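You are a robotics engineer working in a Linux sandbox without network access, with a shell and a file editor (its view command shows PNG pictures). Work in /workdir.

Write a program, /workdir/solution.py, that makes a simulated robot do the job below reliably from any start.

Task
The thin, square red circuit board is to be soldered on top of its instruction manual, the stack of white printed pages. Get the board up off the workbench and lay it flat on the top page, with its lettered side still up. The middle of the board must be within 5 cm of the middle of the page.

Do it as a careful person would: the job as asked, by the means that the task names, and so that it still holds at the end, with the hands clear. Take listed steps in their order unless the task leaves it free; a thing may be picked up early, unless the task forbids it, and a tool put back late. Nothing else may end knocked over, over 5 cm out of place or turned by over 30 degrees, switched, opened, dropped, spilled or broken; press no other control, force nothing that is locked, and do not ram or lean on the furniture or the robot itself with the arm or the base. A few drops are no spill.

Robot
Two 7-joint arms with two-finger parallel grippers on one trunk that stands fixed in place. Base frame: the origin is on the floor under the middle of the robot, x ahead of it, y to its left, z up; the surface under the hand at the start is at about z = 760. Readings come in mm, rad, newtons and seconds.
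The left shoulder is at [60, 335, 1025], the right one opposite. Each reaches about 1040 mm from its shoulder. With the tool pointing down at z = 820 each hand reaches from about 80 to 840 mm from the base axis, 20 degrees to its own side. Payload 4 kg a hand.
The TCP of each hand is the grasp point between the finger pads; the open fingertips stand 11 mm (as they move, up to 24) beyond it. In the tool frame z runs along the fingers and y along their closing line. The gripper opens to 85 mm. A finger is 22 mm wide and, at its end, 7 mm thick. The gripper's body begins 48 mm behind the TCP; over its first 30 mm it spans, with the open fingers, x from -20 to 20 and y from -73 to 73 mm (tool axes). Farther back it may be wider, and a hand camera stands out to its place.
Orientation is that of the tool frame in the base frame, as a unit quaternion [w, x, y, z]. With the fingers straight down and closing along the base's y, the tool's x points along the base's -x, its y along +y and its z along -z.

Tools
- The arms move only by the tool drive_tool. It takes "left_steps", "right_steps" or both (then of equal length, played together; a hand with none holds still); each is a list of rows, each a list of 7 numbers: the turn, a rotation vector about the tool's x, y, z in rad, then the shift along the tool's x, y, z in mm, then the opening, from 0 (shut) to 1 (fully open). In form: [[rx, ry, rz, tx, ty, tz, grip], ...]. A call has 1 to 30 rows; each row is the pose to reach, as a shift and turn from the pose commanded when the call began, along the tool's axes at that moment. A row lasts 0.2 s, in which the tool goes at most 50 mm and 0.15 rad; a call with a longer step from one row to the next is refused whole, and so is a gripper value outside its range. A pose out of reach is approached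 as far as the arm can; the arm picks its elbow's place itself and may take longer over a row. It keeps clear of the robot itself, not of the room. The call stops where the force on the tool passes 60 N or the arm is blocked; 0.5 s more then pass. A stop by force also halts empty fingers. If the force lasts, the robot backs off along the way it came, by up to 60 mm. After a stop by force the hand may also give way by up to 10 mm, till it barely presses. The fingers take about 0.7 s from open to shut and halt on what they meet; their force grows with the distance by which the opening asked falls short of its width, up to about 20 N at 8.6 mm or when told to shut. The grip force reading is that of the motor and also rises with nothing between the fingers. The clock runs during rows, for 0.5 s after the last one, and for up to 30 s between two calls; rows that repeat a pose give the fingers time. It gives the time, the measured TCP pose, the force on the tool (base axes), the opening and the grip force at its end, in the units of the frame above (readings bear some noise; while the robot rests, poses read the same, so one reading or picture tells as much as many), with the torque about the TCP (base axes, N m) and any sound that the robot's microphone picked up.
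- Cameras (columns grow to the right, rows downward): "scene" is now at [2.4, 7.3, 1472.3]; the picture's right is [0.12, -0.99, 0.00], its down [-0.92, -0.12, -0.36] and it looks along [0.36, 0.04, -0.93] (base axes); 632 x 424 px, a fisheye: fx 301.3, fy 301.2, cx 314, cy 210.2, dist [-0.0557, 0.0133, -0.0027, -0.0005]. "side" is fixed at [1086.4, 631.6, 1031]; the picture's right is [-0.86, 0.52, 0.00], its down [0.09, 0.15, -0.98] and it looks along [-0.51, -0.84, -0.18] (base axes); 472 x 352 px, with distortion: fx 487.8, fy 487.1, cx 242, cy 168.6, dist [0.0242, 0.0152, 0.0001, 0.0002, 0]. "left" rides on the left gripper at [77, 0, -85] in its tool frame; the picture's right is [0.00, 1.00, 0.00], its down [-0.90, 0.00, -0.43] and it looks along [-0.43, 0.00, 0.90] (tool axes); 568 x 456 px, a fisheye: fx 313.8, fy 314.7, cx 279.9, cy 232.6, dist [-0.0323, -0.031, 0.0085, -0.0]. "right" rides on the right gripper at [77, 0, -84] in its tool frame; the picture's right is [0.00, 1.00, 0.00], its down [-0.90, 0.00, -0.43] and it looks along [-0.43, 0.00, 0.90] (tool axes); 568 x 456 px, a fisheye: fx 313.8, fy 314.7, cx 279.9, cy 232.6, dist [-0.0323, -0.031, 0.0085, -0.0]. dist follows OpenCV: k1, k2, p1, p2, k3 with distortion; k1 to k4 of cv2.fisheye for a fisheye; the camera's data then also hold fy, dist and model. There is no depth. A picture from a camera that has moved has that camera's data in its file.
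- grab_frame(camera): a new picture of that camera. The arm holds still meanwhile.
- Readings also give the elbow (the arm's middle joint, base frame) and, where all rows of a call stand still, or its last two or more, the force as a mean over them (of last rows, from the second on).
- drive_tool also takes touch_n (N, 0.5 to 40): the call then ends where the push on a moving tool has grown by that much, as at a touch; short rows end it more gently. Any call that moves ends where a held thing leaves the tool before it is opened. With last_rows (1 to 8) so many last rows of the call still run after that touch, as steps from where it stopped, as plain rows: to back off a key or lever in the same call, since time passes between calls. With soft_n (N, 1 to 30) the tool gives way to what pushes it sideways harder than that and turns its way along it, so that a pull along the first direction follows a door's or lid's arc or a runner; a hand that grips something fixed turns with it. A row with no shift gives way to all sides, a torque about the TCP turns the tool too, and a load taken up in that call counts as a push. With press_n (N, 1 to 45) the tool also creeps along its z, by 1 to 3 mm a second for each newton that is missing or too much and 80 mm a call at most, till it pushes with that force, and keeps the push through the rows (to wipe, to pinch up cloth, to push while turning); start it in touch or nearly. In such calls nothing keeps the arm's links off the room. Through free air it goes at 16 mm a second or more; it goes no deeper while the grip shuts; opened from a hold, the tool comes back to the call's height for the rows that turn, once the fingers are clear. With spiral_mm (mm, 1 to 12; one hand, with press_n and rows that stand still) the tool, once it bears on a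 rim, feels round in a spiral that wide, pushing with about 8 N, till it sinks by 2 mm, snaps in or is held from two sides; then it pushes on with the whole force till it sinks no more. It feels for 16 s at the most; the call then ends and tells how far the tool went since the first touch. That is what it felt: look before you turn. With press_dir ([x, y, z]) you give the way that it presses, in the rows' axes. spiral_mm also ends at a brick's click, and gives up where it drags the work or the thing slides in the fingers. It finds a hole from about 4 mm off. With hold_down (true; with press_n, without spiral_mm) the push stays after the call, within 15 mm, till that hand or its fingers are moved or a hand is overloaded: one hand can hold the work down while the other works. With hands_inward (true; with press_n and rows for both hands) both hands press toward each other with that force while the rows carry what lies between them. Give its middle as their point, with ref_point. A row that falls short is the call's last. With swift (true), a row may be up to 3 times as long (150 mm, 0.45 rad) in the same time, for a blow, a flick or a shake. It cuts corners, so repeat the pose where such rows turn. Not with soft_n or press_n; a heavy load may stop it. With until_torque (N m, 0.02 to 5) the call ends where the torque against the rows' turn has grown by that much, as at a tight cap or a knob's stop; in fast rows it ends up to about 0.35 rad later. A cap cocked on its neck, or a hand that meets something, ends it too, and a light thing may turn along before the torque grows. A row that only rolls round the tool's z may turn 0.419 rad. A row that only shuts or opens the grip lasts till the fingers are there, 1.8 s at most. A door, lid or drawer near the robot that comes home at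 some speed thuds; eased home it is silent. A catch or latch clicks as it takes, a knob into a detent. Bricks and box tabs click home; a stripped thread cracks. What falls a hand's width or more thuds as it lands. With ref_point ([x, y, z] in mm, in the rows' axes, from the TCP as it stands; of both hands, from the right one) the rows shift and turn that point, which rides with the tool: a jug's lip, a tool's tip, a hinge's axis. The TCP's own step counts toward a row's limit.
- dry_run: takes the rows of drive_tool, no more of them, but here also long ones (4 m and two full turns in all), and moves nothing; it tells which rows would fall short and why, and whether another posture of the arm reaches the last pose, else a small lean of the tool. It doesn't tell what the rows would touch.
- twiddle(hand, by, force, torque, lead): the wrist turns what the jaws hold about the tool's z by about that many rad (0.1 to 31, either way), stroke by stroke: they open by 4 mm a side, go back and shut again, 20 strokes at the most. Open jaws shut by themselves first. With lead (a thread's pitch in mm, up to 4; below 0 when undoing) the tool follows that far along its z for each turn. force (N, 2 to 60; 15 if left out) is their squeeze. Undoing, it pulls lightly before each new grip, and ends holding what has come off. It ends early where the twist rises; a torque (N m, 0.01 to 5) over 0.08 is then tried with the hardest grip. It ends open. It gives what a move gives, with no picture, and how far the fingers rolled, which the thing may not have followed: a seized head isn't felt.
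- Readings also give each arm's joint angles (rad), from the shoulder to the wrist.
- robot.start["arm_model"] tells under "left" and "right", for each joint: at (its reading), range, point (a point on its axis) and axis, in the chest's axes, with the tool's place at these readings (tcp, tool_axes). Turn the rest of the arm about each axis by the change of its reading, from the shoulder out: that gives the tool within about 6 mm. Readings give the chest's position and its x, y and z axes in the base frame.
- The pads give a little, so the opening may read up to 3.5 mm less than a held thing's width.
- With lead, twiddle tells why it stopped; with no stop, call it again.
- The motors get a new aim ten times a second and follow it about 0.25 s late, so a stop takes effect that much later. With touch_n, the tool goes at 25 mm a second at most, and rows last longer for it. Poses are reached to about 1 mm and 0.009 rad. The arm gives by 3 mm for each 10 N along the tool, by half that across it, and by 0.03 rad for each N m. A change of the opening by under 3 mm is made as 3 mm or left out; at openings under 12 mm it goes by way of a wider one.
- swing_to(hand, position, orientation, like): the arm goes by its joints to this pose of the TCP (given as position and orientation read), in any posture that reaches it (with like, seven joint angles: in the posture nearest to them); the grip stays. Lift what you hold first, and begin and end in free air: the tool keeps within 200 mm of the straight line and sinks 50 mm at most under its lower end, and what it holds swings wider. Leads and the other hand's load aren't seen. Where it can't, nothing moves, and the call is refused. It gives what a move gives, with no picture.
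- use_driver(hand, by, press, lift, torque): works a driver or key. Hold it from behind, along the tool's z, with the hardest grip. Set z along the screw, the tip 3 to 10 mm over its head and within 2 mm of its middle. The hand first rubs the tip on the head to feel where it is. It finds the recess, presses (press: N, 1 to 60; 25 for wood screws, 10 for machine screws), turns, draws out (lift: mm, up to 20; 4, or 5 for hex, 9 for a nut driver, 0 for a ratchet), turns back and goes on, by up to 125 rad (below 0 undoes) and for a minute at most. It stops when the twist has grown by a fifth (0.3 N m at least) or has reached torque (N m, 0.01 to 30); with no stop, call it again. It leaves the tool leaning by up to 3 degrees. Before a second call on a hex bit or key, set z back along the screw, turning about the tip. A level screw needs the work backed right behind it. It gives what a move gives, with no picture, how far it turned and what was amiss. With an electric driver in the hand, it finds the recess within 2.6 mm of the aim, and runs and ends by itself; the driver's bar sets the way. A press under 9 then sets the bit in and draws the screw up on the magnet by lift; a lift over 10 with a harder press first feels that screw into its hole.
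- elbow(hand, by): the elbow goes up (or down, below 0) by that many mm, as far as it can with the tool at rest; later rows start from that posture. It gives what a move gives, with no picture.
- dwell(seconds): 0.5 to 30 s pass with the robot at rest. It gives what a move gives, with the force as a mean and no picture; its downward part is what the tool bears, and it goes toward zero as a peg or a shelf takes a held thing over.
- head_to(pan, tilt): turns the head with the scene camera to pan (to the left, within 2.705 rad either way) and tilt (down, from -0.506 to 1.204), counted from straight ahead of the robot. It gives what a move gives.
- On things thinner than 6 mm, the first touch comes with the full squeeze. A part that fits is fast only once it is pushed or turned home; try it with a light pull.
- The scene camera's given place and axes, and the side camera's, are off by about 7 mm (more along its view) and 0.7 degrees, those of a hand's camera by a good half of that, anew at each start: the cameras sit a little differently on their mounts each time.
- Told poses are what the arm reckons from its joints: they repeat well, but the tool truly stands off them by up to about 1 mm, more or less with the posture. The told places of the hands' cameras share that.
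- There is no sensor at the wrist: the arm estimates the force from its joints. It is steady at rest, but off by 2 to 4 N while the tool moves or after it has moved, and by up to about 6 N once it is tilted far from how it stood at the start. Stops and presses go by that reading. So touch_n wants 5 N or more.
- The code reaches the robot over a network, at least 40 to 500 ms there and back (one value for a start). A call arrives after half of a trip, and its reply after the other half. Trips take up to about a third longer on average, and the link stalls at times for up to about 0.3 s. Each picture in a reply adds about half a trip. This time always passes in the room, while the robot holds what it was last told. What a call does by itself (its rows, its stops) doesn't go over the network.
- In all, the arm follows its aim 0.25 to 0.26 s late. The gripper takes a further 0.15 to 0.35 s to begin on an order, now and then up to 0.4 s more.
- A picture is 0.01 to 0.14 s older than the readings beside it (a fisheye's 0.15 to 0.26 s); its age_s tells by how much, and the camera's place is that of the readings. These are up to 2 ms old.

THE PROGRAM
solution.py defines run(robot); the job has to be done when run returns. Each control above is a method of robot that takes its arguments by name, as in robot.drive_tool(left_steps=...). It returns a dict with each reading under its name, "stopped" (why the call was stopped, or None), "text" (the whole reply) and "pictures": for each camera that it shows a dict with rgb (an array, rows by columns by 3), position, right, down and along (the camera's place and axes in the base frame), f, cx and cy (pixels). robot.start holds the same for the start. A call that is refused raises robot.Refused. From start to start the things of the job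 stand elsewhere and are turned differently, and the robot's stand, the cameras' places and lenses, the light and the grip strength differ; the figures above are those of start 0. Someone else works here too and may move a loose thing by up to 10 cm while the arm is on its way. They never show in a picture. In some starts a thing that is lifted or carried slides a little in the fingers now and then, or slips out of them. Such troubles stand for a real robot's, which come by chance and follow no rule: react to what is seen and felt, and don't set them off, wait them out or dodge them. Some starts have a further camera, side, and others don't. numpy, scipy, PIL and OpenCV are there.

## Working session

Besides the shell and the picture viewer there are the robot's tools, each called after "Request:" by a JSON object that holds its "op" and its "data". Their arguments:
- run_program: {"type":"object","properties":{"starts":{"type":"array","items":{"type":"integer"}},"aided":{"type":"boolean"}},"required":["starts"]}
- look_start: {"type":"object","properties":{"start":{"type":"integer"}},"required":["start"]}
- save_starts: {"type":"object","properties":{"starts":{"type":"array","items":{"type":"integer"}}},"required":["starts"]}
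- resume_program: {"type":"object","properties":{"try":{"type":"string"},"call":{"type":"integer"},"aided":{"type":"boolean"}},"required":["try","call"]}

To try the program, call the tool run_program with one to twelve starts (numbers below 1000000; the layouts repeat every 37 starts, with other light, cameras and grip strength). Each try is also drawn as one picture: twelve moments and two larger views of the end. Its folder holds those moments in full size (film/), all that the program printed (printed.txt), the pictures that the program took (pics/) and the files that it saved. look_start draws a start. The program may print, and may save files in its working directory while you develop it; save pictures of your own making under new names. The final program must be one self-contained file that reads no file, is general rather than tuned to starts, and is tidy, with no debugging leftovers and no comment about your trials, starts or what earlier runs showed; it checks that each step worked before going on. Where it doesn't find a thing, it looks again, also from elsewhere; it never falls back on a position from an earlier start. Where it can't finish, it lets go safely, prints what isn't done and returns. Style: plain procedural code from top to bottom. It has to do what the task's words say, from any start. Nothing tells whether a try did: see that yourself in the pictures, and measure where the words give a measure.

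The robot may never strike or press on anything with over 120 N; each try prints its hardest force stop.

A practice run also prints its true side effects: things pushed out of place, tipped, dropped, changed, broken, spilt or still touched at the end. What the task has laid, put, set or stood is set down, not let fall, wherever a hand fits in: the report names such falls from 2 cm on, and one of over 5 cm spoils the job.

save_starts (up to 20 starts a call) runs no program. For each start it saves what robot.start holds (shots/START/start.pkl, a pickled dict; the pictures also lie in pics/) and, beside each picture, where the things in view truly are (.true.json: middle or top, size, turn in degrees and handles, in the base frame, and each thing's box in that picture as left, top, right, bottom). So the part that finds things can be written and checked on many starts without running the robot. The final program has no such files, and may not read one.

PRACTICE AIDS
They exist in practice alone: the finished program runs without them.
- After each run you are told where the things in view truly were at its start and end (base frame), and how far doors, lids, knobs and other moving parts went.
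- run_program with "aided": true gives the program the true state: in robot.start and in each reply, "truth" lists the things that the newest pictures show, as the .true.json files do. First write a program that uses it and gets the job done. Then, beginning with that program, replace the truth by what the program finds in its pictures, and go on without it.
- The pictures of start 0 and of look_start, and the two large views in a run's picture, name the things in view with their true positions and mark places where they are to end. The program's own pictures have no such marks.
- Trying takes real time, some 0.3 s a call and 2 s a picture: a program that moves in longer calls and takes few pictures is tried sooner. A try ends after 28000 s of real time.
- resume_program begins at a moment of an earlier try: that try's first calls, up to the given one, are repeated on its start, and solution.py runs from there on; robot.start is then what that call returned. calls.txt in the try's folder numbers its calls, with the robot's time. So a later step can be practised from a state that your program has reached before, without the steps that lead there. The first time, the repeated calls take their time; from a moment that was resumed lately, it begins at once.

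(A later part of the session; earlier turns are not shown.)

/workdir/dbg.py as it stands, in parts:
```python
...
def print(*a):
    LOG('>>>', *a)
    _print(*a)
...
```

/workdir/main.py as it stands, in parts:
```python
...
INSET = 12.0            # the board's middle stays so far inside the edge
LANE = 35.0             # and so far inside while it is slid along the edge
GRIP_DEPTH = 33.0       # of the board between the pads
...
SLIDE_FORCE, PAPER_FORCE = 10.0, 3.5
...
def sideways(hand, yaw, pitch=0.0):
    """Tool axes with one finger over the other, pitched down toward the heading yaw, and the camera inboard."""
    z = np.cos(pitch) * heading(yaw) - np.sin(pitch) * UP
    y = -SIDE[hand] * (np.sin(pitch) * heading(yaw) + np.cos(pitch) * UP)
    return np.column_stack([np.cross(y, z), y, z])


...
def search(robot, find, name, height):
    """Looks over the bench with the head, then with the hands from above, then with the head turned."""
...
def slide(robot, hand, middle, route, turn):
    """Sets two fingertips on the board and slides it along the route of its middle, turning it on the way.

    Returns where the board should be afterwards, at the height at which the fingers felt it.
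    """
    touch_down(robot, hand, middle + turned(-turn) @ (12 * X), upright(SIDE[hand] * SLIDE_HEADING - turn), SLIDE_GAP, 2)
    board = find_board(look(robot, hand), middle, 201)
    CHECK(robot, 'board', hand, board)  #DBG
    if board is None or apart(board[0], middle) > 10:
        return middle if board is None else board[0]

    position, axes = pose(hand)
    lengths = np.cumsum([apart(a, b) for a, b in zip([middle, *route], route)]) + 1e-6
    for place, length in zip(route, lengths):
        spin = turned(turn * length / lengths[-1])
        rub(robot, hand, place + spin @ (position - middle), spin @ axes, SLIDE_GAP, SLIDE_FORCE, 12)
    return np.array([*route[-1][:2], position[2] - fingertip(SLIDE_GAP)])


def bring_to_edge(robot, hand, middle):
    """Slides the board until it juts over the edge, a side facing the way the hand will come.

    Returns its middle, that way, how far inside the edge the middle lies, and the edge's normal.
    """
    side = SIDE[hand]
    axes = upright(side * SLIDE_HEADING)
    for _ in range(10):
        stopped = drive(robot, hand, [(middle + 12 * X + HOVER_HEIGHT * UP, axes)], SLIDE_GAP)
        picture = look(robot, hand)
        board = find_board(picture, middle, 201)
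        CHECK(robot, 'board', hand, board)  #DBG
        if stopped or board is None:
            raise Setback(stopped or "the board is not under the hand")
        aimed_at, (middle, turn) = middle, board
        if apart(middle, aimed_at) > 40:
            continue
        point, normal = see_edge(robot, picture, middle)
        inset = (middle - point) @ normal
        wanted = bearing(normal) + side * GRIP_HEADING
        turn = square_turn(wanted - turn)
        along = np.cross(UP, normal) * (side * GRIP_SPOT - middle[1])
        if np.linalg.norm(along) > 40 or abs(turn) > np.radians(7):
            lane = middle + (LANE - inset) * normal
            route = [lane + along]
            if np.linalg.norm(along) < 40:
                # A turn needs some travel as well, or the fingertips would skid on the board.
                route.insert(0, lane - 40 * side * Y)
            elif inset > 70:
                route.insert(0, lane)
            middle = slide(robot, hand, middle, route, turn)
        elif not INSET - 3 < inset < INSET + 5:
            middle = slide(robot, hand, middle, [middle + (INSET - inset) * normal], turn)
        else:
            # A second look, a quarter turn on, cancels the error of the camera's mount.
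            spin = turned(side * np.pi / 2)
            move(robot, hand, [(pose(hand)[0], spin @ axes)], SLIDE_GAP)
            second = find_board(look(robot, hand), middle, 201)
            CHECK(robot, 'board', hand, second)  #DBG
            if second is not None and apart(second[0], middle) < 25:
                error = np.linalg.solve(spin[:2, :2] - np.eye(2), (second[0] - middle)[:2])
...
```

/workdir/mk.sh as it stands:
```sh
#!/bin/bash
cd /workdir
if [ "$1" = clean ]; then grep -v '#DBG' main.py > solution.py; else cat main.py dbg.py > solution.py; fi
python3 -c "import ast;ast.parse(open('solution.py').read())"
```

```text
truly, at the start (base frame, mm): heater board middle [435.0, 8.0, 761.0], turned 115.0 degrees; stack of printed pages middle [714.0, -44.0, 762.0], turned -177.0 degrees; black test lead middle [680.0, 308.0, 766.0]; red test lead middle [699.0, 316.0, 768.0]; tweezers middle [502.0, 392.0, 765.0], turned -90.0 degrees; tweezer leg middle [498.0, 382.0, 765.0], turned to -0.0 degrees (shut 0.0, open 4.0); black parts tray middle [700.0, 150.0, 768.0], turned -90.0 degrees; black test probe middle [815.0, 250.0, 766.0], turned 180.0 degrees; red test probe middle [815.0, 285.0, 766.0], turned 180.0 degrees; multimeter dial middle [822.0, 380.0, 798.0], turned to 0.0 degrees (shut 0.0, open 135.0); multimeter middle [830.0, 380.0, 782.0], turned -90.0 degrees; brass wool tip cleaner middle [685.0, -395.0, 781.0], turned -90.0 degrees; piece of solder wire middle [705.0, -195.0, 760.0], turned -2.0 degrees; nine-volt battery middle [845.0, 470.0, 784.0], turned -75.0 degrees; instruction page middle [711.0, -45.0, 765.0], its own corners [[846.0, 69.0, 765.0], [566.0, 55.0, 765.0], [577.0, -160.0, 765.0], [856.0, -146.0, 765.0]], 100%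 lying open; instruction page middle [718.0, -47.0, 765.0], its own corners [[853.0, 67.0, 765.0], [574.0, 55.0, 765.0], [583.0, -161.0, 765.0], [862.0, -149.0, 765.0]], 100% lying open
truly, at the end (base frame, mm): heater board middle [715.0, -45.0, 766.0], turned 145.0 degrees; stack of printed pages middle [714.0, -44.0, 762.0], turned -177.0 degrees; piece of solder wire middle [705.0, -195.0, 760.0], turned -2.0 degrees; iron rest middle [740.0, -315.0, 793.0], turned -90.0 degrees; brass wool tip cleaner middle [685.0, -395.0, 781.0], turned -90.0 degrees; instruction page middle [712.0, -45.0, 765.0], its own corners [[846.0, 69.0, 765.0], [567.0, 56.0, 765.0], [578.0, -160.0, 765.0], [857.0, -146.0, 765.0]], 100% lying open; solder reel middle [771.0, -241.0, 774.0], turned -168.0 degrees; instruction page middle [718.0, -47.0, 765.0], its own corners [[853.0, 67.0, 765.0], [574.0, 55.0, 765.0], [583.0, -160.0, 765.0], [863.0, -148.0, 765.0]], 100% lying open; three-pin header middle [689.0, 125.0, 766.0], turned 31.0 degrees; solder wick reel middle [683.0, -506.0, 764.0], turned -80.0 degrees; black parts tray middle [700.0, 150.0, 768.0], turned -90.0 degrees; three-pin header middle [711.0, 147.0, 766.0], turned -6.0 degrees; soldering iron middle [920.0, -284.0, 771.0], turned -90.0 degrees; near crocodile clip middle [912.0, 73.0, 844.0], turned to -0.0 degrees (shut -70.0, open 70.0); black test lead middle [680.0, 308.0, 766.0]; red test lead middle [699.0, 316.0, 768.0]
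truly, parts that move: tweezer leg turns from 0 (shut) to 4 (open) degrees: -0 at the start, -0 to -0 on the way, -0 at the end; multimeter dial turns from 0 (shut) to 135 (open) degrees: 0 at the start, 0 to 0 on the way, 0 at the end; hot plate switch slides from 0 (shut) to 12 (open) mm: 0 at the start, 0 to 0 on the way, 0 at the end; near crocodile clip turns from -70 (shut) to 70 (open) degrees: -0 at the start, -0 to -0 on the way, -0 at the end
The board lies on the middle of the top page.

start 1029: the program ran to its end; ended at 119 s after 78 calls; force stops 0; side effects: none; picture: runs/028_start1029/film.png
truly, at the start (base frame, mm): heater board middle [512.0, 41.0, 761.0], turned 177.0 degrees; stack of printed pages middle [845.0, -59.0, 762.0], turned -178.0 degrees; tweezer leg middle [548.0, 383.0, 765.0], turned to -0.0 degrees (shut 0.0, open 4.0); tweezers middle [552.0, 392.0, 765.0], turned -90.0 degrees; three-pin header middle [739.0, 125.0, 766.0], turned 31.0 degrees; black parts tray middle [750.0, 150.0, 768.0], turned -90.0 degrees; black test lead middle [730.0, 308.0, 766.0]; piece of solder wire middle [755.0, -195.0, 760.0], turned -2.0 degrees; brass wool tip cleaner middle [735.0, -395.0, 781.0], turned -90.0 degrees; red test lead middle [749.0, 316.0, 768.0]; iron rest middle [790.0, -315.0, 793.0], turned -90.0 degrees; solder wick reel middle [733.0, -506.0, 764.0], turned -80.0 degrees; black test probe middle [865.0, 250.0, 766.0], turned 180.0 degrees; solder reel middle [821.0, -241.0, 774.0], turned -168.0 degrees; red test probe middle [865.0, 285.0, 766.0], turned 180.0 degrees
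truly, at the end (base frame, mm): heater board middle [845.0, -62.0, 766.0], turned -150.0 degrees; stack of printed pages middle [845.0, -59.0, 762.0], turned -178.0 degrees; black parts tray middle [750.0, 150.0, 768.0], turned -90.0 degrees; black test lead middle [730.0, 308.0, 766.0]; red test lead middle [749.0, 316.0, 768.0]; black test probe middle [865.0, 250.0, 766.0], turned 180.0 degrees; red test probe middle [865.0, 285.0, 766.0], turned 180.0 degrees; near crocodile clip middle [962.0, 73.0, 844.0], turned to -0.0 degrees (shut -70.0, open 70.0); instruction page middle [843.0, -62.0, 765.0], its own corners [[978.0, 52.0, 765.0], [699.0, 40.0, 765.0], [708.0, -176.0, 765.0], [987.0, -164.0, 765.0]], 100% lying open; instruction page middle [850.0, -63.0, 765.0], its own corners [[985.0, 50.0, 765.0], [706.0, 40.0, 765.0], [714.0, -176.0, 765.0], [993.0, -166.0, 765.0]], 100% lying open; piece of solder wire middle [755.0, -195.0, 760.0], turned -2.0 degrees; near arm link middle [967.0, 85.0, 822.0], turned to -0.0 degrees (shut -60.0, open 60.0); solder reel middle [821.0, -241.0, 774.0], turned -168.0 degrees; iron rest middle [790.0, -315.0, 793.0], turned -90.0 degrees; tweezers middle [552.0, 395.0, 765.0], turned -75.0 degrees; tweezer leg middle [550.0, 384.0, 765.0], turned to -0.0 degrees (shut 0.0, open 4.0)
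truly, parts that move: tweezer leg turns from 0 (shut) to 4 (open) degrees: -0 at the start, -0 to -0 on the way, -0 at the end; multimeter dial turns from 0 (shut) to 135 (open) degrees: 0 at the start, 0 to 0 on the way, 0 at the end; near crocodile clip turns from -70 (shut) to 70 (open) degrees: -0 at the start, -0 to -0 on the way, -0 at the end; near arm link turns from -60 (shut) to 60 (open) degrees: -0 at the start, -0 to -0 on the way, -0 at the end; cross bar turns from -90 (shut) to 90 (open) degrees: 0 at the start, 0 to 0 on the way, 0 at the end; magnifier arm turns from -50 (shut) to 50 (open) degrees: -0 at the start, -0 to -0 on the way, -0 at the end
The board lies on the middle of the top page.

start 1030: the program ran to its end; ended at 101 s after 70 calls; force stops 0; side effects: none; picture: runs/028_start1030/film.png
truly, at the start (base frame, mm): heater board middle [396.0, 65.0, 761.0], turned -85.0 degrees; stack of printed pages middle [745.0, -10.0, 762.0], turned -178.0 degrees; piece of solder wire middle [655.0, -145.0, 760.0], turned -2.0 degrees; brass wool tip cleaner middle [635.0, -345.0, 781.0], turned -90.0 degrees; iron rest middle [690.0, -265.0, 793.0], turned -90.0 degrees; tweezers middle [452.0, 442.0, 765.0], turned -90.0 degrees; tweezer leg middle [448.0, 432.0, 765.0], turned to -0.0 degrees (shut 0.0, open 4.0); black test lead middle [630.0, 358.0, 766.0]; three-pin header middle [639.0, 175.0, 766.0], turned 31.0 degrees; solder reel middle [721.0, -191.0, 774.0], turned -168.0 degrees; black parts tray middle [650.0, 200.0, 768.0], turned -90.0 degrees; red test lead middle [649.0, 366.0, 768.0]; three-pin header middle [661.0, 197.0, 766.0], turned -6.0 degrees; solder wick reel middle [633.0, -456.0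, 764.0], turned -80.0 degrees; instruction page middle [742.0, -11.0, 765.0], its own corners [[877.0, 102.0, 765.0], [598.0, 91.0, 765.0], [607.0, -125.0, 765.0], [886.0, -114.0, 765.0]], 100% lying open; instruction page middle [749.0, -13.0, 765.0], its own corners [[885.0, 100.0, 765.0], [605.0, 90.0, 765.0], [613.0, -125.0, 765.0], [892.0, -116.0, 765.0]], 100% lying open
truly, at the end (base frame, mm): heater board middle [748.0, -6.0, 766.0], turned -53.0 degrees; stack of printed pages middle [745.0, -10.0, 762.0], turned -178.0 degrees; three-pin header middle [639.0, 175.0, 766.0], turned 31.0 degrees; black parts tray middle [650.0, 200.0, 768.0], turned -90.0 degrees; black test lead middle [630.0, 358.0, 766.0]; red test lead middle [649.0, 366.0, 768.0]; black test probe middle [765.0, 300.0, 766.0], turned 180.0 degrees; red test probe middle [765.0, 335.0, 766.0], turned 180.0 degrees; instruction page middle [742.0, -11.0, 765.0], its own corners [[877.0, 102.0, 765.0], [598.0, 91.0, 765.0], [607.0, -125.0, 765.0], [886.0, -114.0, 765.0]], 100% lying open; near crocodile clip middle [862.0, 123.0, 844.0], turned to -0.0 degrees (shut -70.0, open 70.0); instruction page middle [749.0, -13.0, 765.0], its own corners [[885.0, 100.0, 765.0], [606.0, 90.0, 765.0], [613.0, -125.0, 765.0], [892.0, -116.0, 765.0]], 100% lying open; near arm link middle [867.0, 135.0, 822.0], turned to -0.0 degrees (shut -60.0, open 60.0); piece of solder wire middle [655.0, -145.0, 760.0], turned -2.0 degrees; solder reel middle [721.0, -191.0, 774.0], turned -168.0 degrees; multimeter dial middle [772.0, 430.0, 798.0], turned to 0.0 degrees (shut 0.0, open 135.0); tweezers middle [452.0, 442.0, 765.0], turned -90.0 degrees
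truly, parts that move: tweezer leg turns from 0 (shut) to 4 (open) degrees: -0 at the start, -0 to -0 on the way, -0 at the end; hot plate switch slides from 0 (shut) to 12 (open) mm: 0 at the start, 0 to 0 on the way, 0 at the end; near crocodile clip turns from -70 (shut) to 70 (open) degrees: -0 at the start, -0 to -0 on the way, -0 at the end; near arm link turns from -60 (shut) to 60 (open) degrees: -0 at the start, -0 to -0 on the way, -0 at the end; cross bar turns from -90 (shut) to 90 (open) degrees: 0 at the start, 0 to 0 on the way, 0 at the end; magnifier arm turns from -50 (shut) to 50 (open) degrees: -0 at the start, -0 to -0 on the way, -0 at the end; multimeter dial turns from 0 (shut) to 135 (open) degrees: 0 at the start, 0 to 0 on the way, 0 at the end
The board lies on the middle of the top page.

start 1031: the program ran to its end; ended at 121 s after 75 calls; force stops 0; side effects: none; picture: runs/028_start1031/film.png
truly, at the start (base frame, mm): heater board middle [492.0, 264.0, 761.0], turned -118.0 degrees; stack of printed pages middle [660.0, 53.0, 762.0], turned -169.0 degrees; black test lead middle [630.0, 408.0, 766.0]; two-pin header middle [636.0, 273.0, 766.0], turned -43.0 degrees; red test lead middle [649.0, 416.0, 768.0]; two-pin header middle [661.0, 276.0, 766.0], turned -80.0 degrees; tweezers middle [452.0, 492.0, 765.0], turned -90.0 degrees; tweezer leg middle [448.0, 482.0, 765.0], turned to -0.0 degrees (shut 0.0, open 4.0); black parts tray middle [650.0, 250.0, 768.0], turned -90.0 degrees; three-pin header middle [639.0, 225.0, 766.0], turned 31.0 degrees; three-pin header middle [661.0, 247.0, 766.0], turned -6.0 degrees; two-pin header middle [664.0, 225.0, 766.0], turned -90.0 degrees; black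 test probe middle [765.0, 350.0, 766.0], turned 180.0 degrees; red test probe middle [765.0, 385.0, 766.0], turned 180.0 degrees; multimeter dial middle [772.0, 480.0, 798.0], turned to 0.0 degrees (shut 0.0, open 135.0); multimeter middle [780.0, 480.0, 782.0], turned -90.0 degrees
truly, at the end (base frame, mm): heater board middle [662.0, 48.0, 766.0], turned -146.0 degrees; stack of printed pages middle [660.0, 53.0, 762.0], turned -169.0 degrees; three-pin header middle [639.0, 225.0, 766.0], turned 31.0 degrees; two-pin header middle [636.0, 273.0, 766.0], turned -43.0 degrees; black parts tray middle [650.0, 250.0, 768.0], turned -90.0 degrees; three-pin header middle [661.0, 247.0, 766.0], turned -6.0 degrees; two-pin header middle [664.0, 225.0, 766.0], turned -90.0 degrees; two-pin header middle [661.0, 276.0, 766.0], turned -80.0 degrees; black test lead middle [630.0, 408.0, 766.0]; red test lead middle [649.0, 416.0, 768.0]; instruction page middle [660.0, 50.0, 765.0], its own corners [[775.0, 184.0, 765.0], [501.0, 127.0, 765.0], [545.0, -84.0, 765.0], [819.0, -28.0, 765.0]], 100% lying open; instruction page middle [667.0, 50.0, 765.0], its own corners [[782.0, 183.0, 765.0], [508.0, 128.0, 765.0], [551.0, -84.0, 765.0], [825.0, -29.0, 765.0]], 100% lying open; tweezers middle [452.0, 492.0, 765.0], turned -90.0 degrees; tweezer leg middle [448.0, 482.0, 765.0], turned to -0.0 degrees (shut 0.0, open 4.0); black test probe middle [765.0, 350.0, 766.0], turned 180.0 degrees; piece of solder wire middle [655.0, -95.0, 760.0], turned -2.0 degrees
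truly, parts that move: tweezer leg turns from 0 (shut) to 4 (open) degrees: -0 at the start, -0 to -0 on the way, -0 at the end; multimeter dial turns from 0 (shut) to 135 (open) degrees: 0 at the start, 0 to 0 on the way, 0 at the end; hot plate switch slides from 0 (shut) to 12 (open) mm: 0 at the start, 0 to 0 on the way, 0 at the end; near crocodile clip turns from -70 (shut) to 70 (open) degrees: -0 at the start, -0 to -0 on the way, -0 at the end; near clip jaw turns from 0 (shut) to 22 (open) degrees: -0 at the start, -0 to -0 on the way, -0 at the end; near arm link turns from -60 (shut) to 60 (open) degrees: -0 at the start, -0 to -0 on the way, -0 at the end
The board lies on the middle of the top page.

start 1032: the program ran to its end; ended at 115 s after 76 calls; force stops 0; side effects: none; picture: runs/028_start1032/film.png
truly, at the start (base frame, mm): heater board middle [497.0, 161.0, 761.0], turned -3.0 degrees; stack of printed pages middle [745.0, -60.0, 762.0], turned -178.0 degrees; two-pin header middle [636.0, 173.0, 766.0], turned -43.0 degrees; black test lead middle [630.0, 308.0, 766.0]; two-pin header middle [661.0, 176.0, 766.0], turned -80.0 degrees; red test lead middle [649.0, 316.0, 768.0]; black parts tray middle [650.0, 150.0, 768.0], turned -90.0 degrees; three-pin header middle [661.0, 147.0, 766.0], turned -6.0 degrees; three-pin header middle [639.0, 125.0, 766.0], turned 31.0 degrees; two-pin header middle [664.0, 125.0, 766.0], turned -90.0 degrees; piece of solder wire middle [655.0, -195.0, 760.0], turned -2.0 degrees; black test probe middle [765.0, 250.0, 766.0], turned 180.0 degrees; red test probe middle [765.0, 285.0, 766.0], turned 180.0 degrees; tweezers middle [452.0, 392.0, 765.0], turned -90.0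 degrees; tweezer leg middle [448.0, 382.0, 765.0], turned to -0.0 degrees (shut 0.0, open 4.0); multimeter dial middle [772.0, 380.0, 798.0], turned to 0.0 degrees (shut 0.0, open 135.0)
truly, at the end (base frame, mm): heater board middle [745.0, -63.0, 766.0], turned 35.0 degrees; stack of printed pages middle [745.0, -60.0, 762.0], turned -178.0 degrees; black parts tray middle [650.0, 150.0, 768.0], turned -90.0 degrees; three-pin header middle [661.0, 147.0, 766.0], turned -6.0 degrees; black test lead middle [630.0, 308.0, 766.0]; red test lead middle [649.0, 316.0, 768.0]; black test probe middle [765.0, 250.0, 766.0], turned 180.0 degrees; red test probe middle [765.0, 285.0, 766.0], turned 180.0 degrees; instruction page middle [743.0, -62.0, 765.0], its own corners [[878.0, 52.0, 765.0], [599.0, 40.0, 765.0], [608.0, -175.0, 765.0], [887.0, -164.0, 765.0]], 100% lying open; near crocodile clip middle [862.0, 73.0, 844.0], turned to -0.0 degrees (shut -70.0, open 70.0); instruction page middle [750.0, -63.0, 765.0], its own corners [[886.0, 50.0, 765.0], [606.0, 40.0, 765.0], [614.0, -176.0, 765.0], [893.0, -166.0, 765.0]], 100% lying open; piece of solder wire middle [655.0, -195.0, 760.0], turned -2.0 degrees; near arm link middle [867.0, 85.0, 822.0], turned to -0.0 degrees (shut -60.0, open 60.0); solder reel middle [721.0, -241.0, 774.0], turned -168.0 degrees; tweezers middle [452.0, 392.0, 765.0], turned -90.0 degrees; tweezer leg middle [448.0, 382.0, 765.0], turned to -0.0 degrees (shut 0.0, open 4.0)
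truly, parts that move: tweezer leg turns from 0 (shut) to 4 (open) degrees: -0 at the start, -0 to -0 on the way, -0 at the end; multimeter dial turns from 0 (shut) to 135 (open) degrees: 0 at the start, 0 to 0 on the way, 0 at the end; near crocodile clip turns from -70 (shut) to 70 (open) degrees: -0 at the start, -0 to -0 on the way, -0 at the end; near arm link turns from -60 (shut) to 60 (open) degrees: -0 at the start, -0 to -0 on the way, -0 at the end; cross bar turns from -90 (shut) to 90 (open) degrees: 0 at the start, 0 to 0 on the way, 0 at the end; magnifier arm turns from -50 (shut) to 50 (open) degrees: -0 at the start, -0 to -0 on the way, -0 at the end
The board lies on the middle of the top page.

start 1033: the program ran to its end; ended at 115 s after 69 calls; force stops 0; side effects: none; picture: runs/028_start1033/film.png
truly, at the start (base frame, mm): heater board middle [607.0, 263.0, 761.0], turned 15.0 degrees; stack of printed pages middle [845.0, 40.0, 762.0], turned -178.0 degrees; tweezer leg middle [548.0, 482.0, 765.0], turned to -0.0 degrees (shut 0.0, open 4.0); tweezers middle [552.0, 492.0, 765.0], turned -90.0 degrees; black test lead middle [730.0, 408.0, 766.0]; red test lead middle [749.0, 416.0, 768.0]; black parts tray middle [750.0, 250.0, 768.0], turned -90.0 degrees; three-pin header middle [739.0, 225.0, 766.0], turned 31.0 degrees; piece of solder wire middle [755.0, -95.0, 760.0], turned -2.0 degrees; red test probe middle [865.0, 385.0, 766.0], turned 180.0 degrees; black test probe middle [865.0, 350.0, 766.0], turned 180.0 degrees; multimeter dial middle [872.0, 480.0, 798.0], turned to 0.0 degrees (shut 0.0, open 135.0); brass wool tip cleaner middle [735.0, -295.0, 781.0], turned -90.0 degrees; iron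 rest middle [790.0, -215.0, 793.0], turned -90.0 degrees
truly, at the end (base frame, mm): heater board middle [846.0, 40.0, 766.0], turned 36.0 degrees; stack of printed pages middle [845.0, 40.0, 762.0], turned -178.0 degrees; black parts tray middle [750.0, 250.0, 768.0], turned -90.0 degrees; black test lead middle [730.0, 408.0, 766.0]; red test lead middle [749.0, 416.0, 768.0]; black test probe middle [865.0, 350.0, 766.0], turned 180.0 degrees; red test probe middle [865.0, 385.0, 766.0], turned 180.0 degrees; instruction page middle [842.0, 38.0, 765.0], its own corners [[977.0, 152.0, 765.0], [698.0, 139.0, 765.0], [708.0, -77.0, 765.0], [987.0, -63.0, 765.0]], 100% lying open; near crocodile clip middle [962.0, 173.0, 844.0], turned to -0.0 degrees (shut -70.0, open 70.0); instruction page middle [849.0, 36.0, 765.0], its own corners [[984.0, 150.0, 765.0], [705.0, 138.0, 765.0], [714.0, -77.0, 765.0], [993.0, -66.0, 765.0]], 100% lying open; near arm link middle [967.0, 185.0, 822.0], turned to -0.0 degrees (shut -60.0, open 60.0); piece of solder wire middle [755.0, -95.0, 760.0], turned -2.0 degrees; solder reel middle [821.0, -141.0, 774.0], turned -168.0 degrees; iron rest middle [790.0, -215.0, 793.0], turned -90.0 degrees; tweezers middle [552.0, 492.0, 765.0], turned -90.0 degrees; multimeter dial middle [872.0, 480.0, 798.0], turned to 0.0 degrees (shut 0.0, open 135.0)
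truly, parts that move: tweezer leg turns from 0 (shut) to 4 (open) degrees: -0 at the start, -0 to -0 on the way, -0 at the end; multimeter dial turns from 0 (shut) to 135 (open) degrees: 0 at the start, 0 to 0 on the way, 0 at the end; hot plate switch slides from 0 (shut) to 12 (open) mm: 0 at the start, 0 to 0 on the way, 0 at the end; near crocodile clip turns from -70 (shut) to 70 (open) degrees: -0 at the start, -0 to -0 on the way, -0 at the end; near arm link turns from -60 (shut) to 60 (open) degrees: -0 at the start, -0 to -0 on the way, -0 at the end; cross bar turns from -90 (shut) to 90 (open) degrees: 0 at the start, 0 to 0 on the way, 0 at the end; magnifier arm turns from -50 (shut) to 50 (open) degrees: -0 at the start, -0 to -0 on the way, -0 at the end
The board lies on the middle of the top page.

start 1034: the program ran to its end; ended at 123 s after 77 calls; force stops 0; side effects: none; picture: runs/028_start1034/film.png
truly, at the start (base frame, mm): heater board middle [522.0, 182.0, 761.0], turned -82.0 degrees; stack of printed pages middle [845.0, -60.0, 762.0], turned -178.0 degrees; tweezers middle [552.0, 392.0, 765.0], turned -90.0 degrees; tweezer leg middle [548.0, 382.0, 765.0], turned to -0.0 degrees (shut 0.0, open 4.0); black test lead middle [730.0, 308.0, 766.0]; red test lead middle [749.0, 316.0, 768.0]; black parts tray middle [750.0, 150.0, 768.0], turned -90.0 degrees; three-pin header middle [739.0, 125.0, 766.0], turned 31.0 degrees; three-pin header middle [761.0, 147.0, 766.0], turned -6.0 degrees; piece of solder wire middle [755.0, -195.0, 760.0], turned -2.0 degrees; black test probe middle [865.0, 250.0, 766.0], turned 180.0 degrees; red test probe middle [865.0, 285.0, 766.0], turned 180.0 degrees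; multimeter dial middle [872.0, 380.0, 798.0], turned to 0.0 degrees (shut 0.0, open 135.0); multimeter middle [880.0, 380.0, 782.0], turned -90.0 degrees; iron rest middle [790.0, -315.0, 793.0], turned -90.0 degrees; brass wool tip cleaner middle [735.0, -395.0, 781.0], turned -90.0 degrees
truly, at the end (base frame, mm): heater board middle [845.0, -56.0, 766.0], turned -57.0 degrees; stack of printed pages middle [845.0, -60.0, 762.0], turned -178.0 degrees; three-pin header middle [739.0, 125.0, 766.0], turned 31.0 degrees; black parts tray middle [750.0, 150.0, 768.0], turned -90.0 degrees; black test lead middle [730.0, 308.0, 766.0]; red test lead middle [749.0, 316.0, 768.0]; black test probe middle [865.0, 250.0, 766.0], turned 180.0 degrees; red test probe middle [865.0, 285.0, 766.0], turned 180.0 degrees; instruction page middle [842.0, -60.0, 765.0], its own corners [[978.0, 53.0, 765.0], [699.0, 43.0, 765.0], [707.0, -173.0, 765.0], [986.0, -163.0, 765.0]], 100% lying open; near crocodile clip middle [962.0, 73.0, 844.0], turned to -0.0 degrees (shut -70.0, open 70.0); instruction page middle [849.0, -62.0, 765.0], its own corners [[986.0, 50.0, 765.0], [706.0, 41.0, 765.0], [713.0, -175.0, 765.0], [992.0, -166.0, 765.0]], 100% lying open; near clip jaw middle [966.0, 69.0, 855.0], turned to -0.0 degrees (shut 0.0, open 22.0); piece of solder wire middle [755.0, -195.0, 760.0], turned -2.0 degrees; near arm link middle [967.0, 85.0, 822.0], turned to -0.0 degrees (shut -60.0, open 60.0); solder reel middle [821.0, -241.0, 774.0], turned -168.0 degrees; tweezers middle [552.0, 392.0, 765.0], turned -90.0 degrees
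truly, parts that move: tweezer leg turns from 0 (shut) to 4 (open) degrees: -0 at the start, -0 to -0 on the way, -0 at the end; multimeter dial turns from 0 (shut) to 135 (open) degrees: 0 at the start, 0 to 0 on the way, 0 at the end; near clip jaw turns from 0 (shut) to 22 (open) degrees: -0 at the start, -0 to -0 on the way, -0 at the end; near crocodile clip turns from -70 (shut) to 70 (open) degrees: -0 at the start, -0 to -0 on the way, -0 at the end; near arm link turns from -60 (shut) to 60 (open) degrees: -0 at the start, -0 to -0 on the way, -0 at the end; cross bar turns from -90 (shut) to 90 (open) degrees: 0 at the start, 0 to 0 on the way, 0 at the end; magnifier arm turns from -50 (shut) to 50 (open) degrees: -0 at the start, -0 to -0 on the way, -0 at the end
The board lies on the middle of the top page.

start 1035: the program ran to its end; ended at 140 s after 74 calls; force stops 0; side effects: none; picture: runs/028_start1035/film.png
truly, at the start (base frame, mm): heater board middle [488.0, -92.0, 761.0], turned -81.0 degrees; stack of printed pages middle [845.0, -59.0, 762.0], turned -178.0 degrees; piece of solder wire middle [755.0, -195.0, 760.0], turned -2.0 degrees; brass wool tip cleaner middle [735.0, -395.0, 781.0], turned -90.0 degrees; tweezer leg middle [548.0, 383.0, 765.0], turned to -0.0 degrees (shut 0.0, open 4.0); tweezers middle [552.0, 392.0, 765.0], turned -90.0 degrees; iron rest middle [790.0, -315.0, 793.0], turned -90.0 degrees; two-pin header middle [736.0, 173.0, 766.0], turned -43.0 degrees; three-pin header middle [739.0, 125.0, 766.0], turned 31.0 degrees; solder wick reel middle [733.0, -506.0, 764.0], turned -80.0 degrees; black parts tray middle [750.0, 150.0, 768.0], turned -90.0 degrees; three-pin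 header middle [761.0, 147.0, 766.0], turned -6.0 degrees; two-pin header middle [761.0, 176.0, 766.0], turned -80.0 degrees; solder reel middle [821.0, -241.0, 774.0], turned -168.0 degrees; two-pin header middle [764.0, 125.0, 766.0], turned -90.0 degrees; black test lead middle [730.0, 308.0, 766.0]
truly, at the end (base frame, mm): heater board middle [828.0, -63.0, 766.0], turned -114.0 degrees; stack of printed pages middle [845.0, -59.0, 762.0], turned -178.0 degrees; tweezer leg middle [548.0, 383.0, 765.0], turned to -0.0 degrees (shut 0.0, open 4.0); tweezers middle [552.0, 392.0, 765.0], turned -90.0 degrees; brass wool tip cleaner middle [735.0, -395.0, 781.0], turned -90.0 degrees; black test lead middle [730.0, 308.0, 766.0]; red test lead middle [749.0, 316.0, 768.0]; solder wick reel middle [733.0, -506.0, 764.0], turned -80.0 degrees; two-pin header middle [736.0, 173.0, 766.0], turned -43.0 degrees; iron rest middle [790.0, -315.0, 793.0], turned -90.0 degrees; piece of solder wire middle [755.0, -195.0, 760.0], turned -2.0 degrees; two-pin header middle [761.0, 176.0, 766.0], turned -80.0 degrees; black parts tray middle [750.0, 150.0, 768.0], turned -90.0 degrees; three-pin header middle [739.0, 125.0, 766.0], turned 31.0 degrees; three-pin header middle [761.0, 147.0, 766.0], turned -6.0 degrees; two-pin header middle [764.0, 125.0, 766.0], turned -90.0 degrees
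truly, parts that move: tweezer leg turns from 0 (shut) to 4 (open) degrees: -0 at the start, -0 to -0 on the way, -0 at the end; hot plate switch slides from 0 (shut) to 12 (open) mm: 0 at the start, 0 to 0 on the way, 0 at the end; hot plate dial turns from 0 (shut) to 240 (open) degrees: 0 at the start, 0 to 0 on the way, 0 at the end; near clip jaw turns from 0 (shut) to 22 (open) degrees: -0 at the start, -0 to -0 on the way, -0 at the end; near crocodile clip turns from -70 (shut) to 70 (open) degrees: -0 at the start, -0 to -0 on the way, -0 at the end; near arm link turns from -60 (shut) to 60 (open) degrees: -0 at the start, -0 to -0 on the way, -0 at the end
Setback: the board has slipped out of the fingers
The board lies on the middle of the top page.

start 1036: the program ran to its end; ended at 112 s after 72 calls; force stops 0; side effects: none; picture: runs/028_start1036/film.png
truly, at the start (base frame, mm): heater board middle [495.0, -97.0, 761.0], turned -145.0 degrees; stack of printed pages middle [795.0, 41.0, 762.0], turned -178.0 degrees; three-pin header middle [689.0, 225.0, 766.0], turned 31.0 degrees; two-pin header middle [714.0, 225.0, 766.0], turned -90.0 degrees; black parts tray middle [700.0, 250.0, 768.0], turned -90.0 degrees; three-pin header middle [711.0, 247.0, 766.0], turned -6.0 degrees; brass wool tip cleaner middle [685.0, -295.0, 781.0], turned -90.0 degrees; solder wick reel middle [683.0, -406.0, 764.0], turned -80.0 degrees; iron rest middle [740.0, -215.0, 793.0], turned -90.0 degrees; instruction page middle [792.0, 39.0, 765.0], its own corners [[927.0, 152.0, 765.0], [648.0, 141.0, 765.0], [657.0, -75.0, 765.0], [936.0, -64.0, 765.0]], 100% lying open; piece of solder wire middle [705.0, -95.0, 760.0],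 turned -2.0 degrees; instruction page middle [799.0, 37.0, 765.0], its own corners [[935.0, 150.0, 765.0], [655.0, 141.0, 765.0], [663.0, -75.0, 765.0], [942.0, -66.0, 765.0]], 100% lying open; black test lead middle [680.0, 408.0, 766.0]; red test lead middle [699.0, 416.0, 768.0]; tweezers middle [502.0, 492.0, 765.0], turned -90.0 degrees; tweezer leg middle [498.0, 483.0, 765.0], turned to -0.0 degrees (shut 0.0, open 4.0)
truly, at the end (base frame, mm): heater board middle [793.0, 42.0, 766.0], turned -127.0 degrees; stack of printed pages middle [795.0, 41.0, 762.0], turned -178.0 degrees; piece of solder wire middle [705.0, -95.0, 760.0], turned -2.0 degrees; iron rest middle [740.0, -215.0, 793.0], turned -90.0 degrees; solder reel middle [771.0, -141.0, 774.0], turned -168.0 degrees; brass wool tip cleaner middle [685.0, -295.0, 781.0], turned -90.0 degrees; instruction page middle [793.0, 40.0, 765.0], its own corners [[929.0, 152.0, 765.0], [650.0, 144.0, 765.0], [656.0, -72.0, 765.0], [936.0, -63.0, 765.0]], 100% lying open; instruction page middle [800.0, 39.0, 765.0], its own corners [[937.0, 150.0, 765.0], [657.0, 144.0, 765.0], [662.0, -72.0, 765.0], [942.0, -66.0, 765.0]], 100% lying open; solder wick reel middle [683.0, -406.0, 764.0], turned -80.0 degrees; three-pin header middle [689.0, 225.0, 766.0], turned 31.0 degrees; two-pin header middle [714.0, 225.0, 766.0], turned -90.0 degrees; black parts tray middle [700.0, 250.0, 768.0], turned -90.0 degrees; three-pin header middle [711.0, 247.0, 766.0], turned -6.0 degrees; two-pin header middle [686.0, 273.0, 766.0], turned -43.0 degrees; soldering iron middle [920.0, -184.0, 771.0], turned -90.0 degrees; two-pin header middle [711.0, 276.0, 766.0], turned -80.0 degrees
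truly, parts that move: tweezer leg turns from 0 (shut) to 4 (open) degrees: -0 at the start, -0 to -0 on the way, -0 at the end; hot plate switch slides from 0 (shut) to 12 (open) mm: 0 at the start, 0 to 0 on the way, 0 at the end; hot plate dial turns from 0 (shut) to 240 (open) degrees: 0 at the start, 0 to 0 on the way, 0 at the end; near clip jaw turns from 0 (shut) to 22 (open) degrees: -0 at the start, -0 to -0 on the way, -0 at the end; near crocodile clip turns from -70 (shut) to 70 (open) degrees: -0 at the start, -0 to -0 on the way, -0 at the end; near arm link turns from -60 (shut) to 60 (open) degrees: -0 at the start, -0 to -0 on the way, -0 at the end
The board lies on the middle of the top page.
```

```bash
cd /workdir && ls runs/028_start1029/pics | grep png | tr '\n' ' ' && python3 - <<'E'
from PIL import Image, ImageDraw
import glob
fs=sorted(glob.glob('runs/028_start1029/pics/*_left.png'))[1:9]
o=Image.new('RGB',(426*4,342*2))
for k,f in enumerate(fs):
    i=Image.open(f).convert('RGB').resize((426,342)); ImageDraw.Draw(i).text((5,5),f.split('/')[-1],fill='yellow'); o.paste(i,(426*(k%4),342*(k//4)))
o.save('v_tw.png')
E
```

```text
000_left.png 000_right.png 000_scene.png 000_side.png 005_scene.png 006_scene.png 008_left.png 012_left.png 023_left.png 027_left.png 033_left.png 037_left.png 043_left.png 045_left.png 048_scene.png 052_scene.png 055_scene.png 057_scene.png 063_right.png 065_right.png 067_right.png 070_right.png 072_right.png 074_right.png 076_right.png 079_right.png 088_right.png 094_right.png 
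```

View /workdir/v_tw.png

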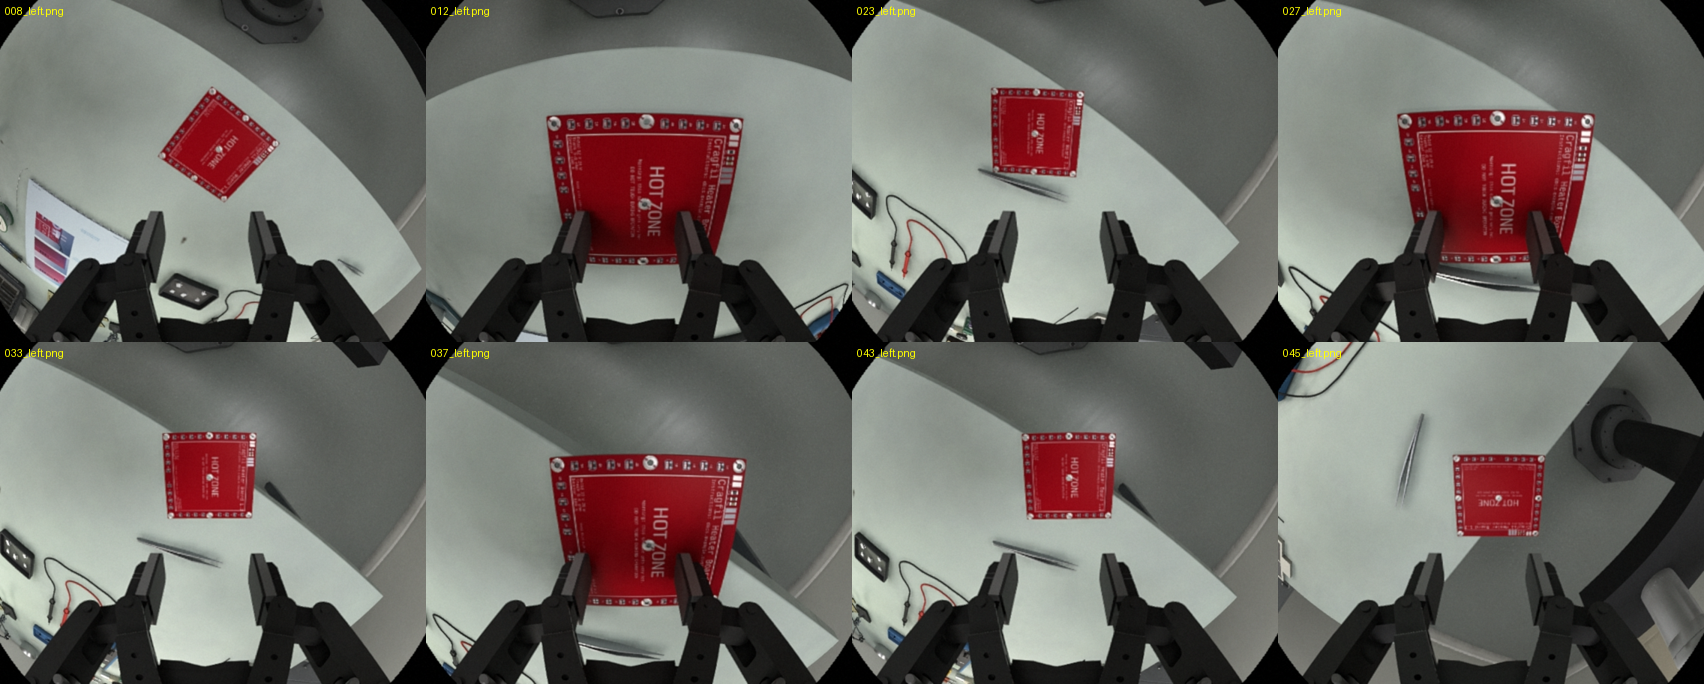

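```bash
cd /workdir && python3 - <<'E'
s=open('main.py').read()
old=s[s.index("        if np.linalg.norm(along) > 40 or abs(turn) > np.radians(7):\n"):s.index("        elif not INSET - 3 < inset < INSET + 5:")]
print(old)
new='''        lane = middle + (LANE - inset) * normal
        if np.linalg.norm(along) > 40 and inset > LANE + 10:
            # Only the front of the bench is free, so the board has to be seen there before it travels sideways.
            middle = slide(robot, hand, middle, [lane], 0.0)
        elif np.linalg.norm(along) > 40:
            middle = slide(robot, hand, middle, [lane + along], turn)
        elif abs(turn) > np.radians(7):
            # A turn needs some travel as well, or the fingertips would skid on the board.
            middle = slide(robot, hand, middle, [lane - 40 * side * Y, lane + along], turn)
'''
s=s.replace(old,new)
s=s.replace("SLIDE_GAP, SLIDE_FORCE, 12)","SLIDE_GAP, SLIDE_FORCE, 6)")
s=s.replace("LANE = 35.0 ","LANE = 30.0 ")
a=s.index("def bring_to_edge")
s=s[:a]+s[a:].replace("for _ in range(10):","for _ in range(12):",1)
open('main.py','w').write(s)
E
diff main_v9.py main.py; ./mk.sh
cat > slides.py <<'E'
import sys,glob,re
for d in sorted(glob.glob(f'runs/{sys.argv[1]}_start*')):
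    print(d)
    last=None
    for l in open(d+'/log.txt'):
        if '# edge' in l:
            m=re.search(r'array\(\[\s*([-\d.]+),.*\(\[([-\d.]+), ([-\d.]+), [-\d.]+\], ([-\d.]+)',l)
            print('   board inset %.0f y %s yaw %s'%(float(m[2])-float(m[1]),m[3],m[4]))
        elif 'press_n' in l:
            m=re.search(r'drive (\w) (\d+) .* t [\d.]+ (\[.*?\]) F (\[.*?\]) g ([\d.]+) .* ez \d+(.*)',l)
            print('        rub',*m.groups()[:5],m[6][:70])
        elif '>>>' in l: print('  ',l.strip()[:120])
E
```

```text
        if np.linalg.norm(along) > 40 or abs(turn) > np.radians(7):
            lane = middle + (LANE - inset) * normal
            route = [lane + along]
            if np.linalg.norm(along) < 40:
                # A turn needs some travel as well, or the fingertips would skid on the board.
                route.insert(0, lane - 40 * side * Y)
            elif inset > 70:
                route.insert(0, lane)
            middle = slide(robot, hand, middle, route, turn)

24c24
< LANE = 35.0             # and so far inside while it is slid along the edge
---
> LANE = 30.0             # and so far inside while it is slid along the edge
424c424
<         rub(robot, hand, place + spin @ (position - middle), spin @ axes, SLIDE_GAP, SLIDE_FORCE, 12)
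---
>         rub(robot, hand, place + spin @ (position - middle), spin @ axes, SLIDE_GAP, SLIDE_FORCE, 6)
435c435
<     for _ in range(10):
---
>     for _ in range(12):
450,458c450,458
<         if np.linalg.norm(along) > 40 or abs(turn) > np.radians(7):
<             lane = middle + (LANE - inset) * normal
<             route = [lane + along]
<             if np.linalg.norm(along) < 40:
<                 # A turn needs some travel as well, or the fingertips would skid on the board.
<                 route.insert(0, lane - 40 * side * Y)
<             elif inset > 70:
<                 route.insert(0, lane)
<             middle = slide(robot, hand, middle, route, turn)
---
>         lane = middle + (LANE - inset) * normal
>         if np.linalg.norm(along) > 40 and inset > LANE + 10:
>             # Only the front of the bench is free, so the board has to be seen there before it travels sideways.
>             middle = slide(robot, hand, middle, [lane], 0.0)
>         elif np.linalg.norm(along) > 40:
>             middle = slide(robot, hand, middle, [lane + along], turn)
>         elif abs(turn) > np.radians(7):
>             # A turn needs some travel as well, or the fingertips would skid on the board.
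>             middle = slide(robot, hand, middle, [lane - 40 * side * Y, lane + along], turn)
```

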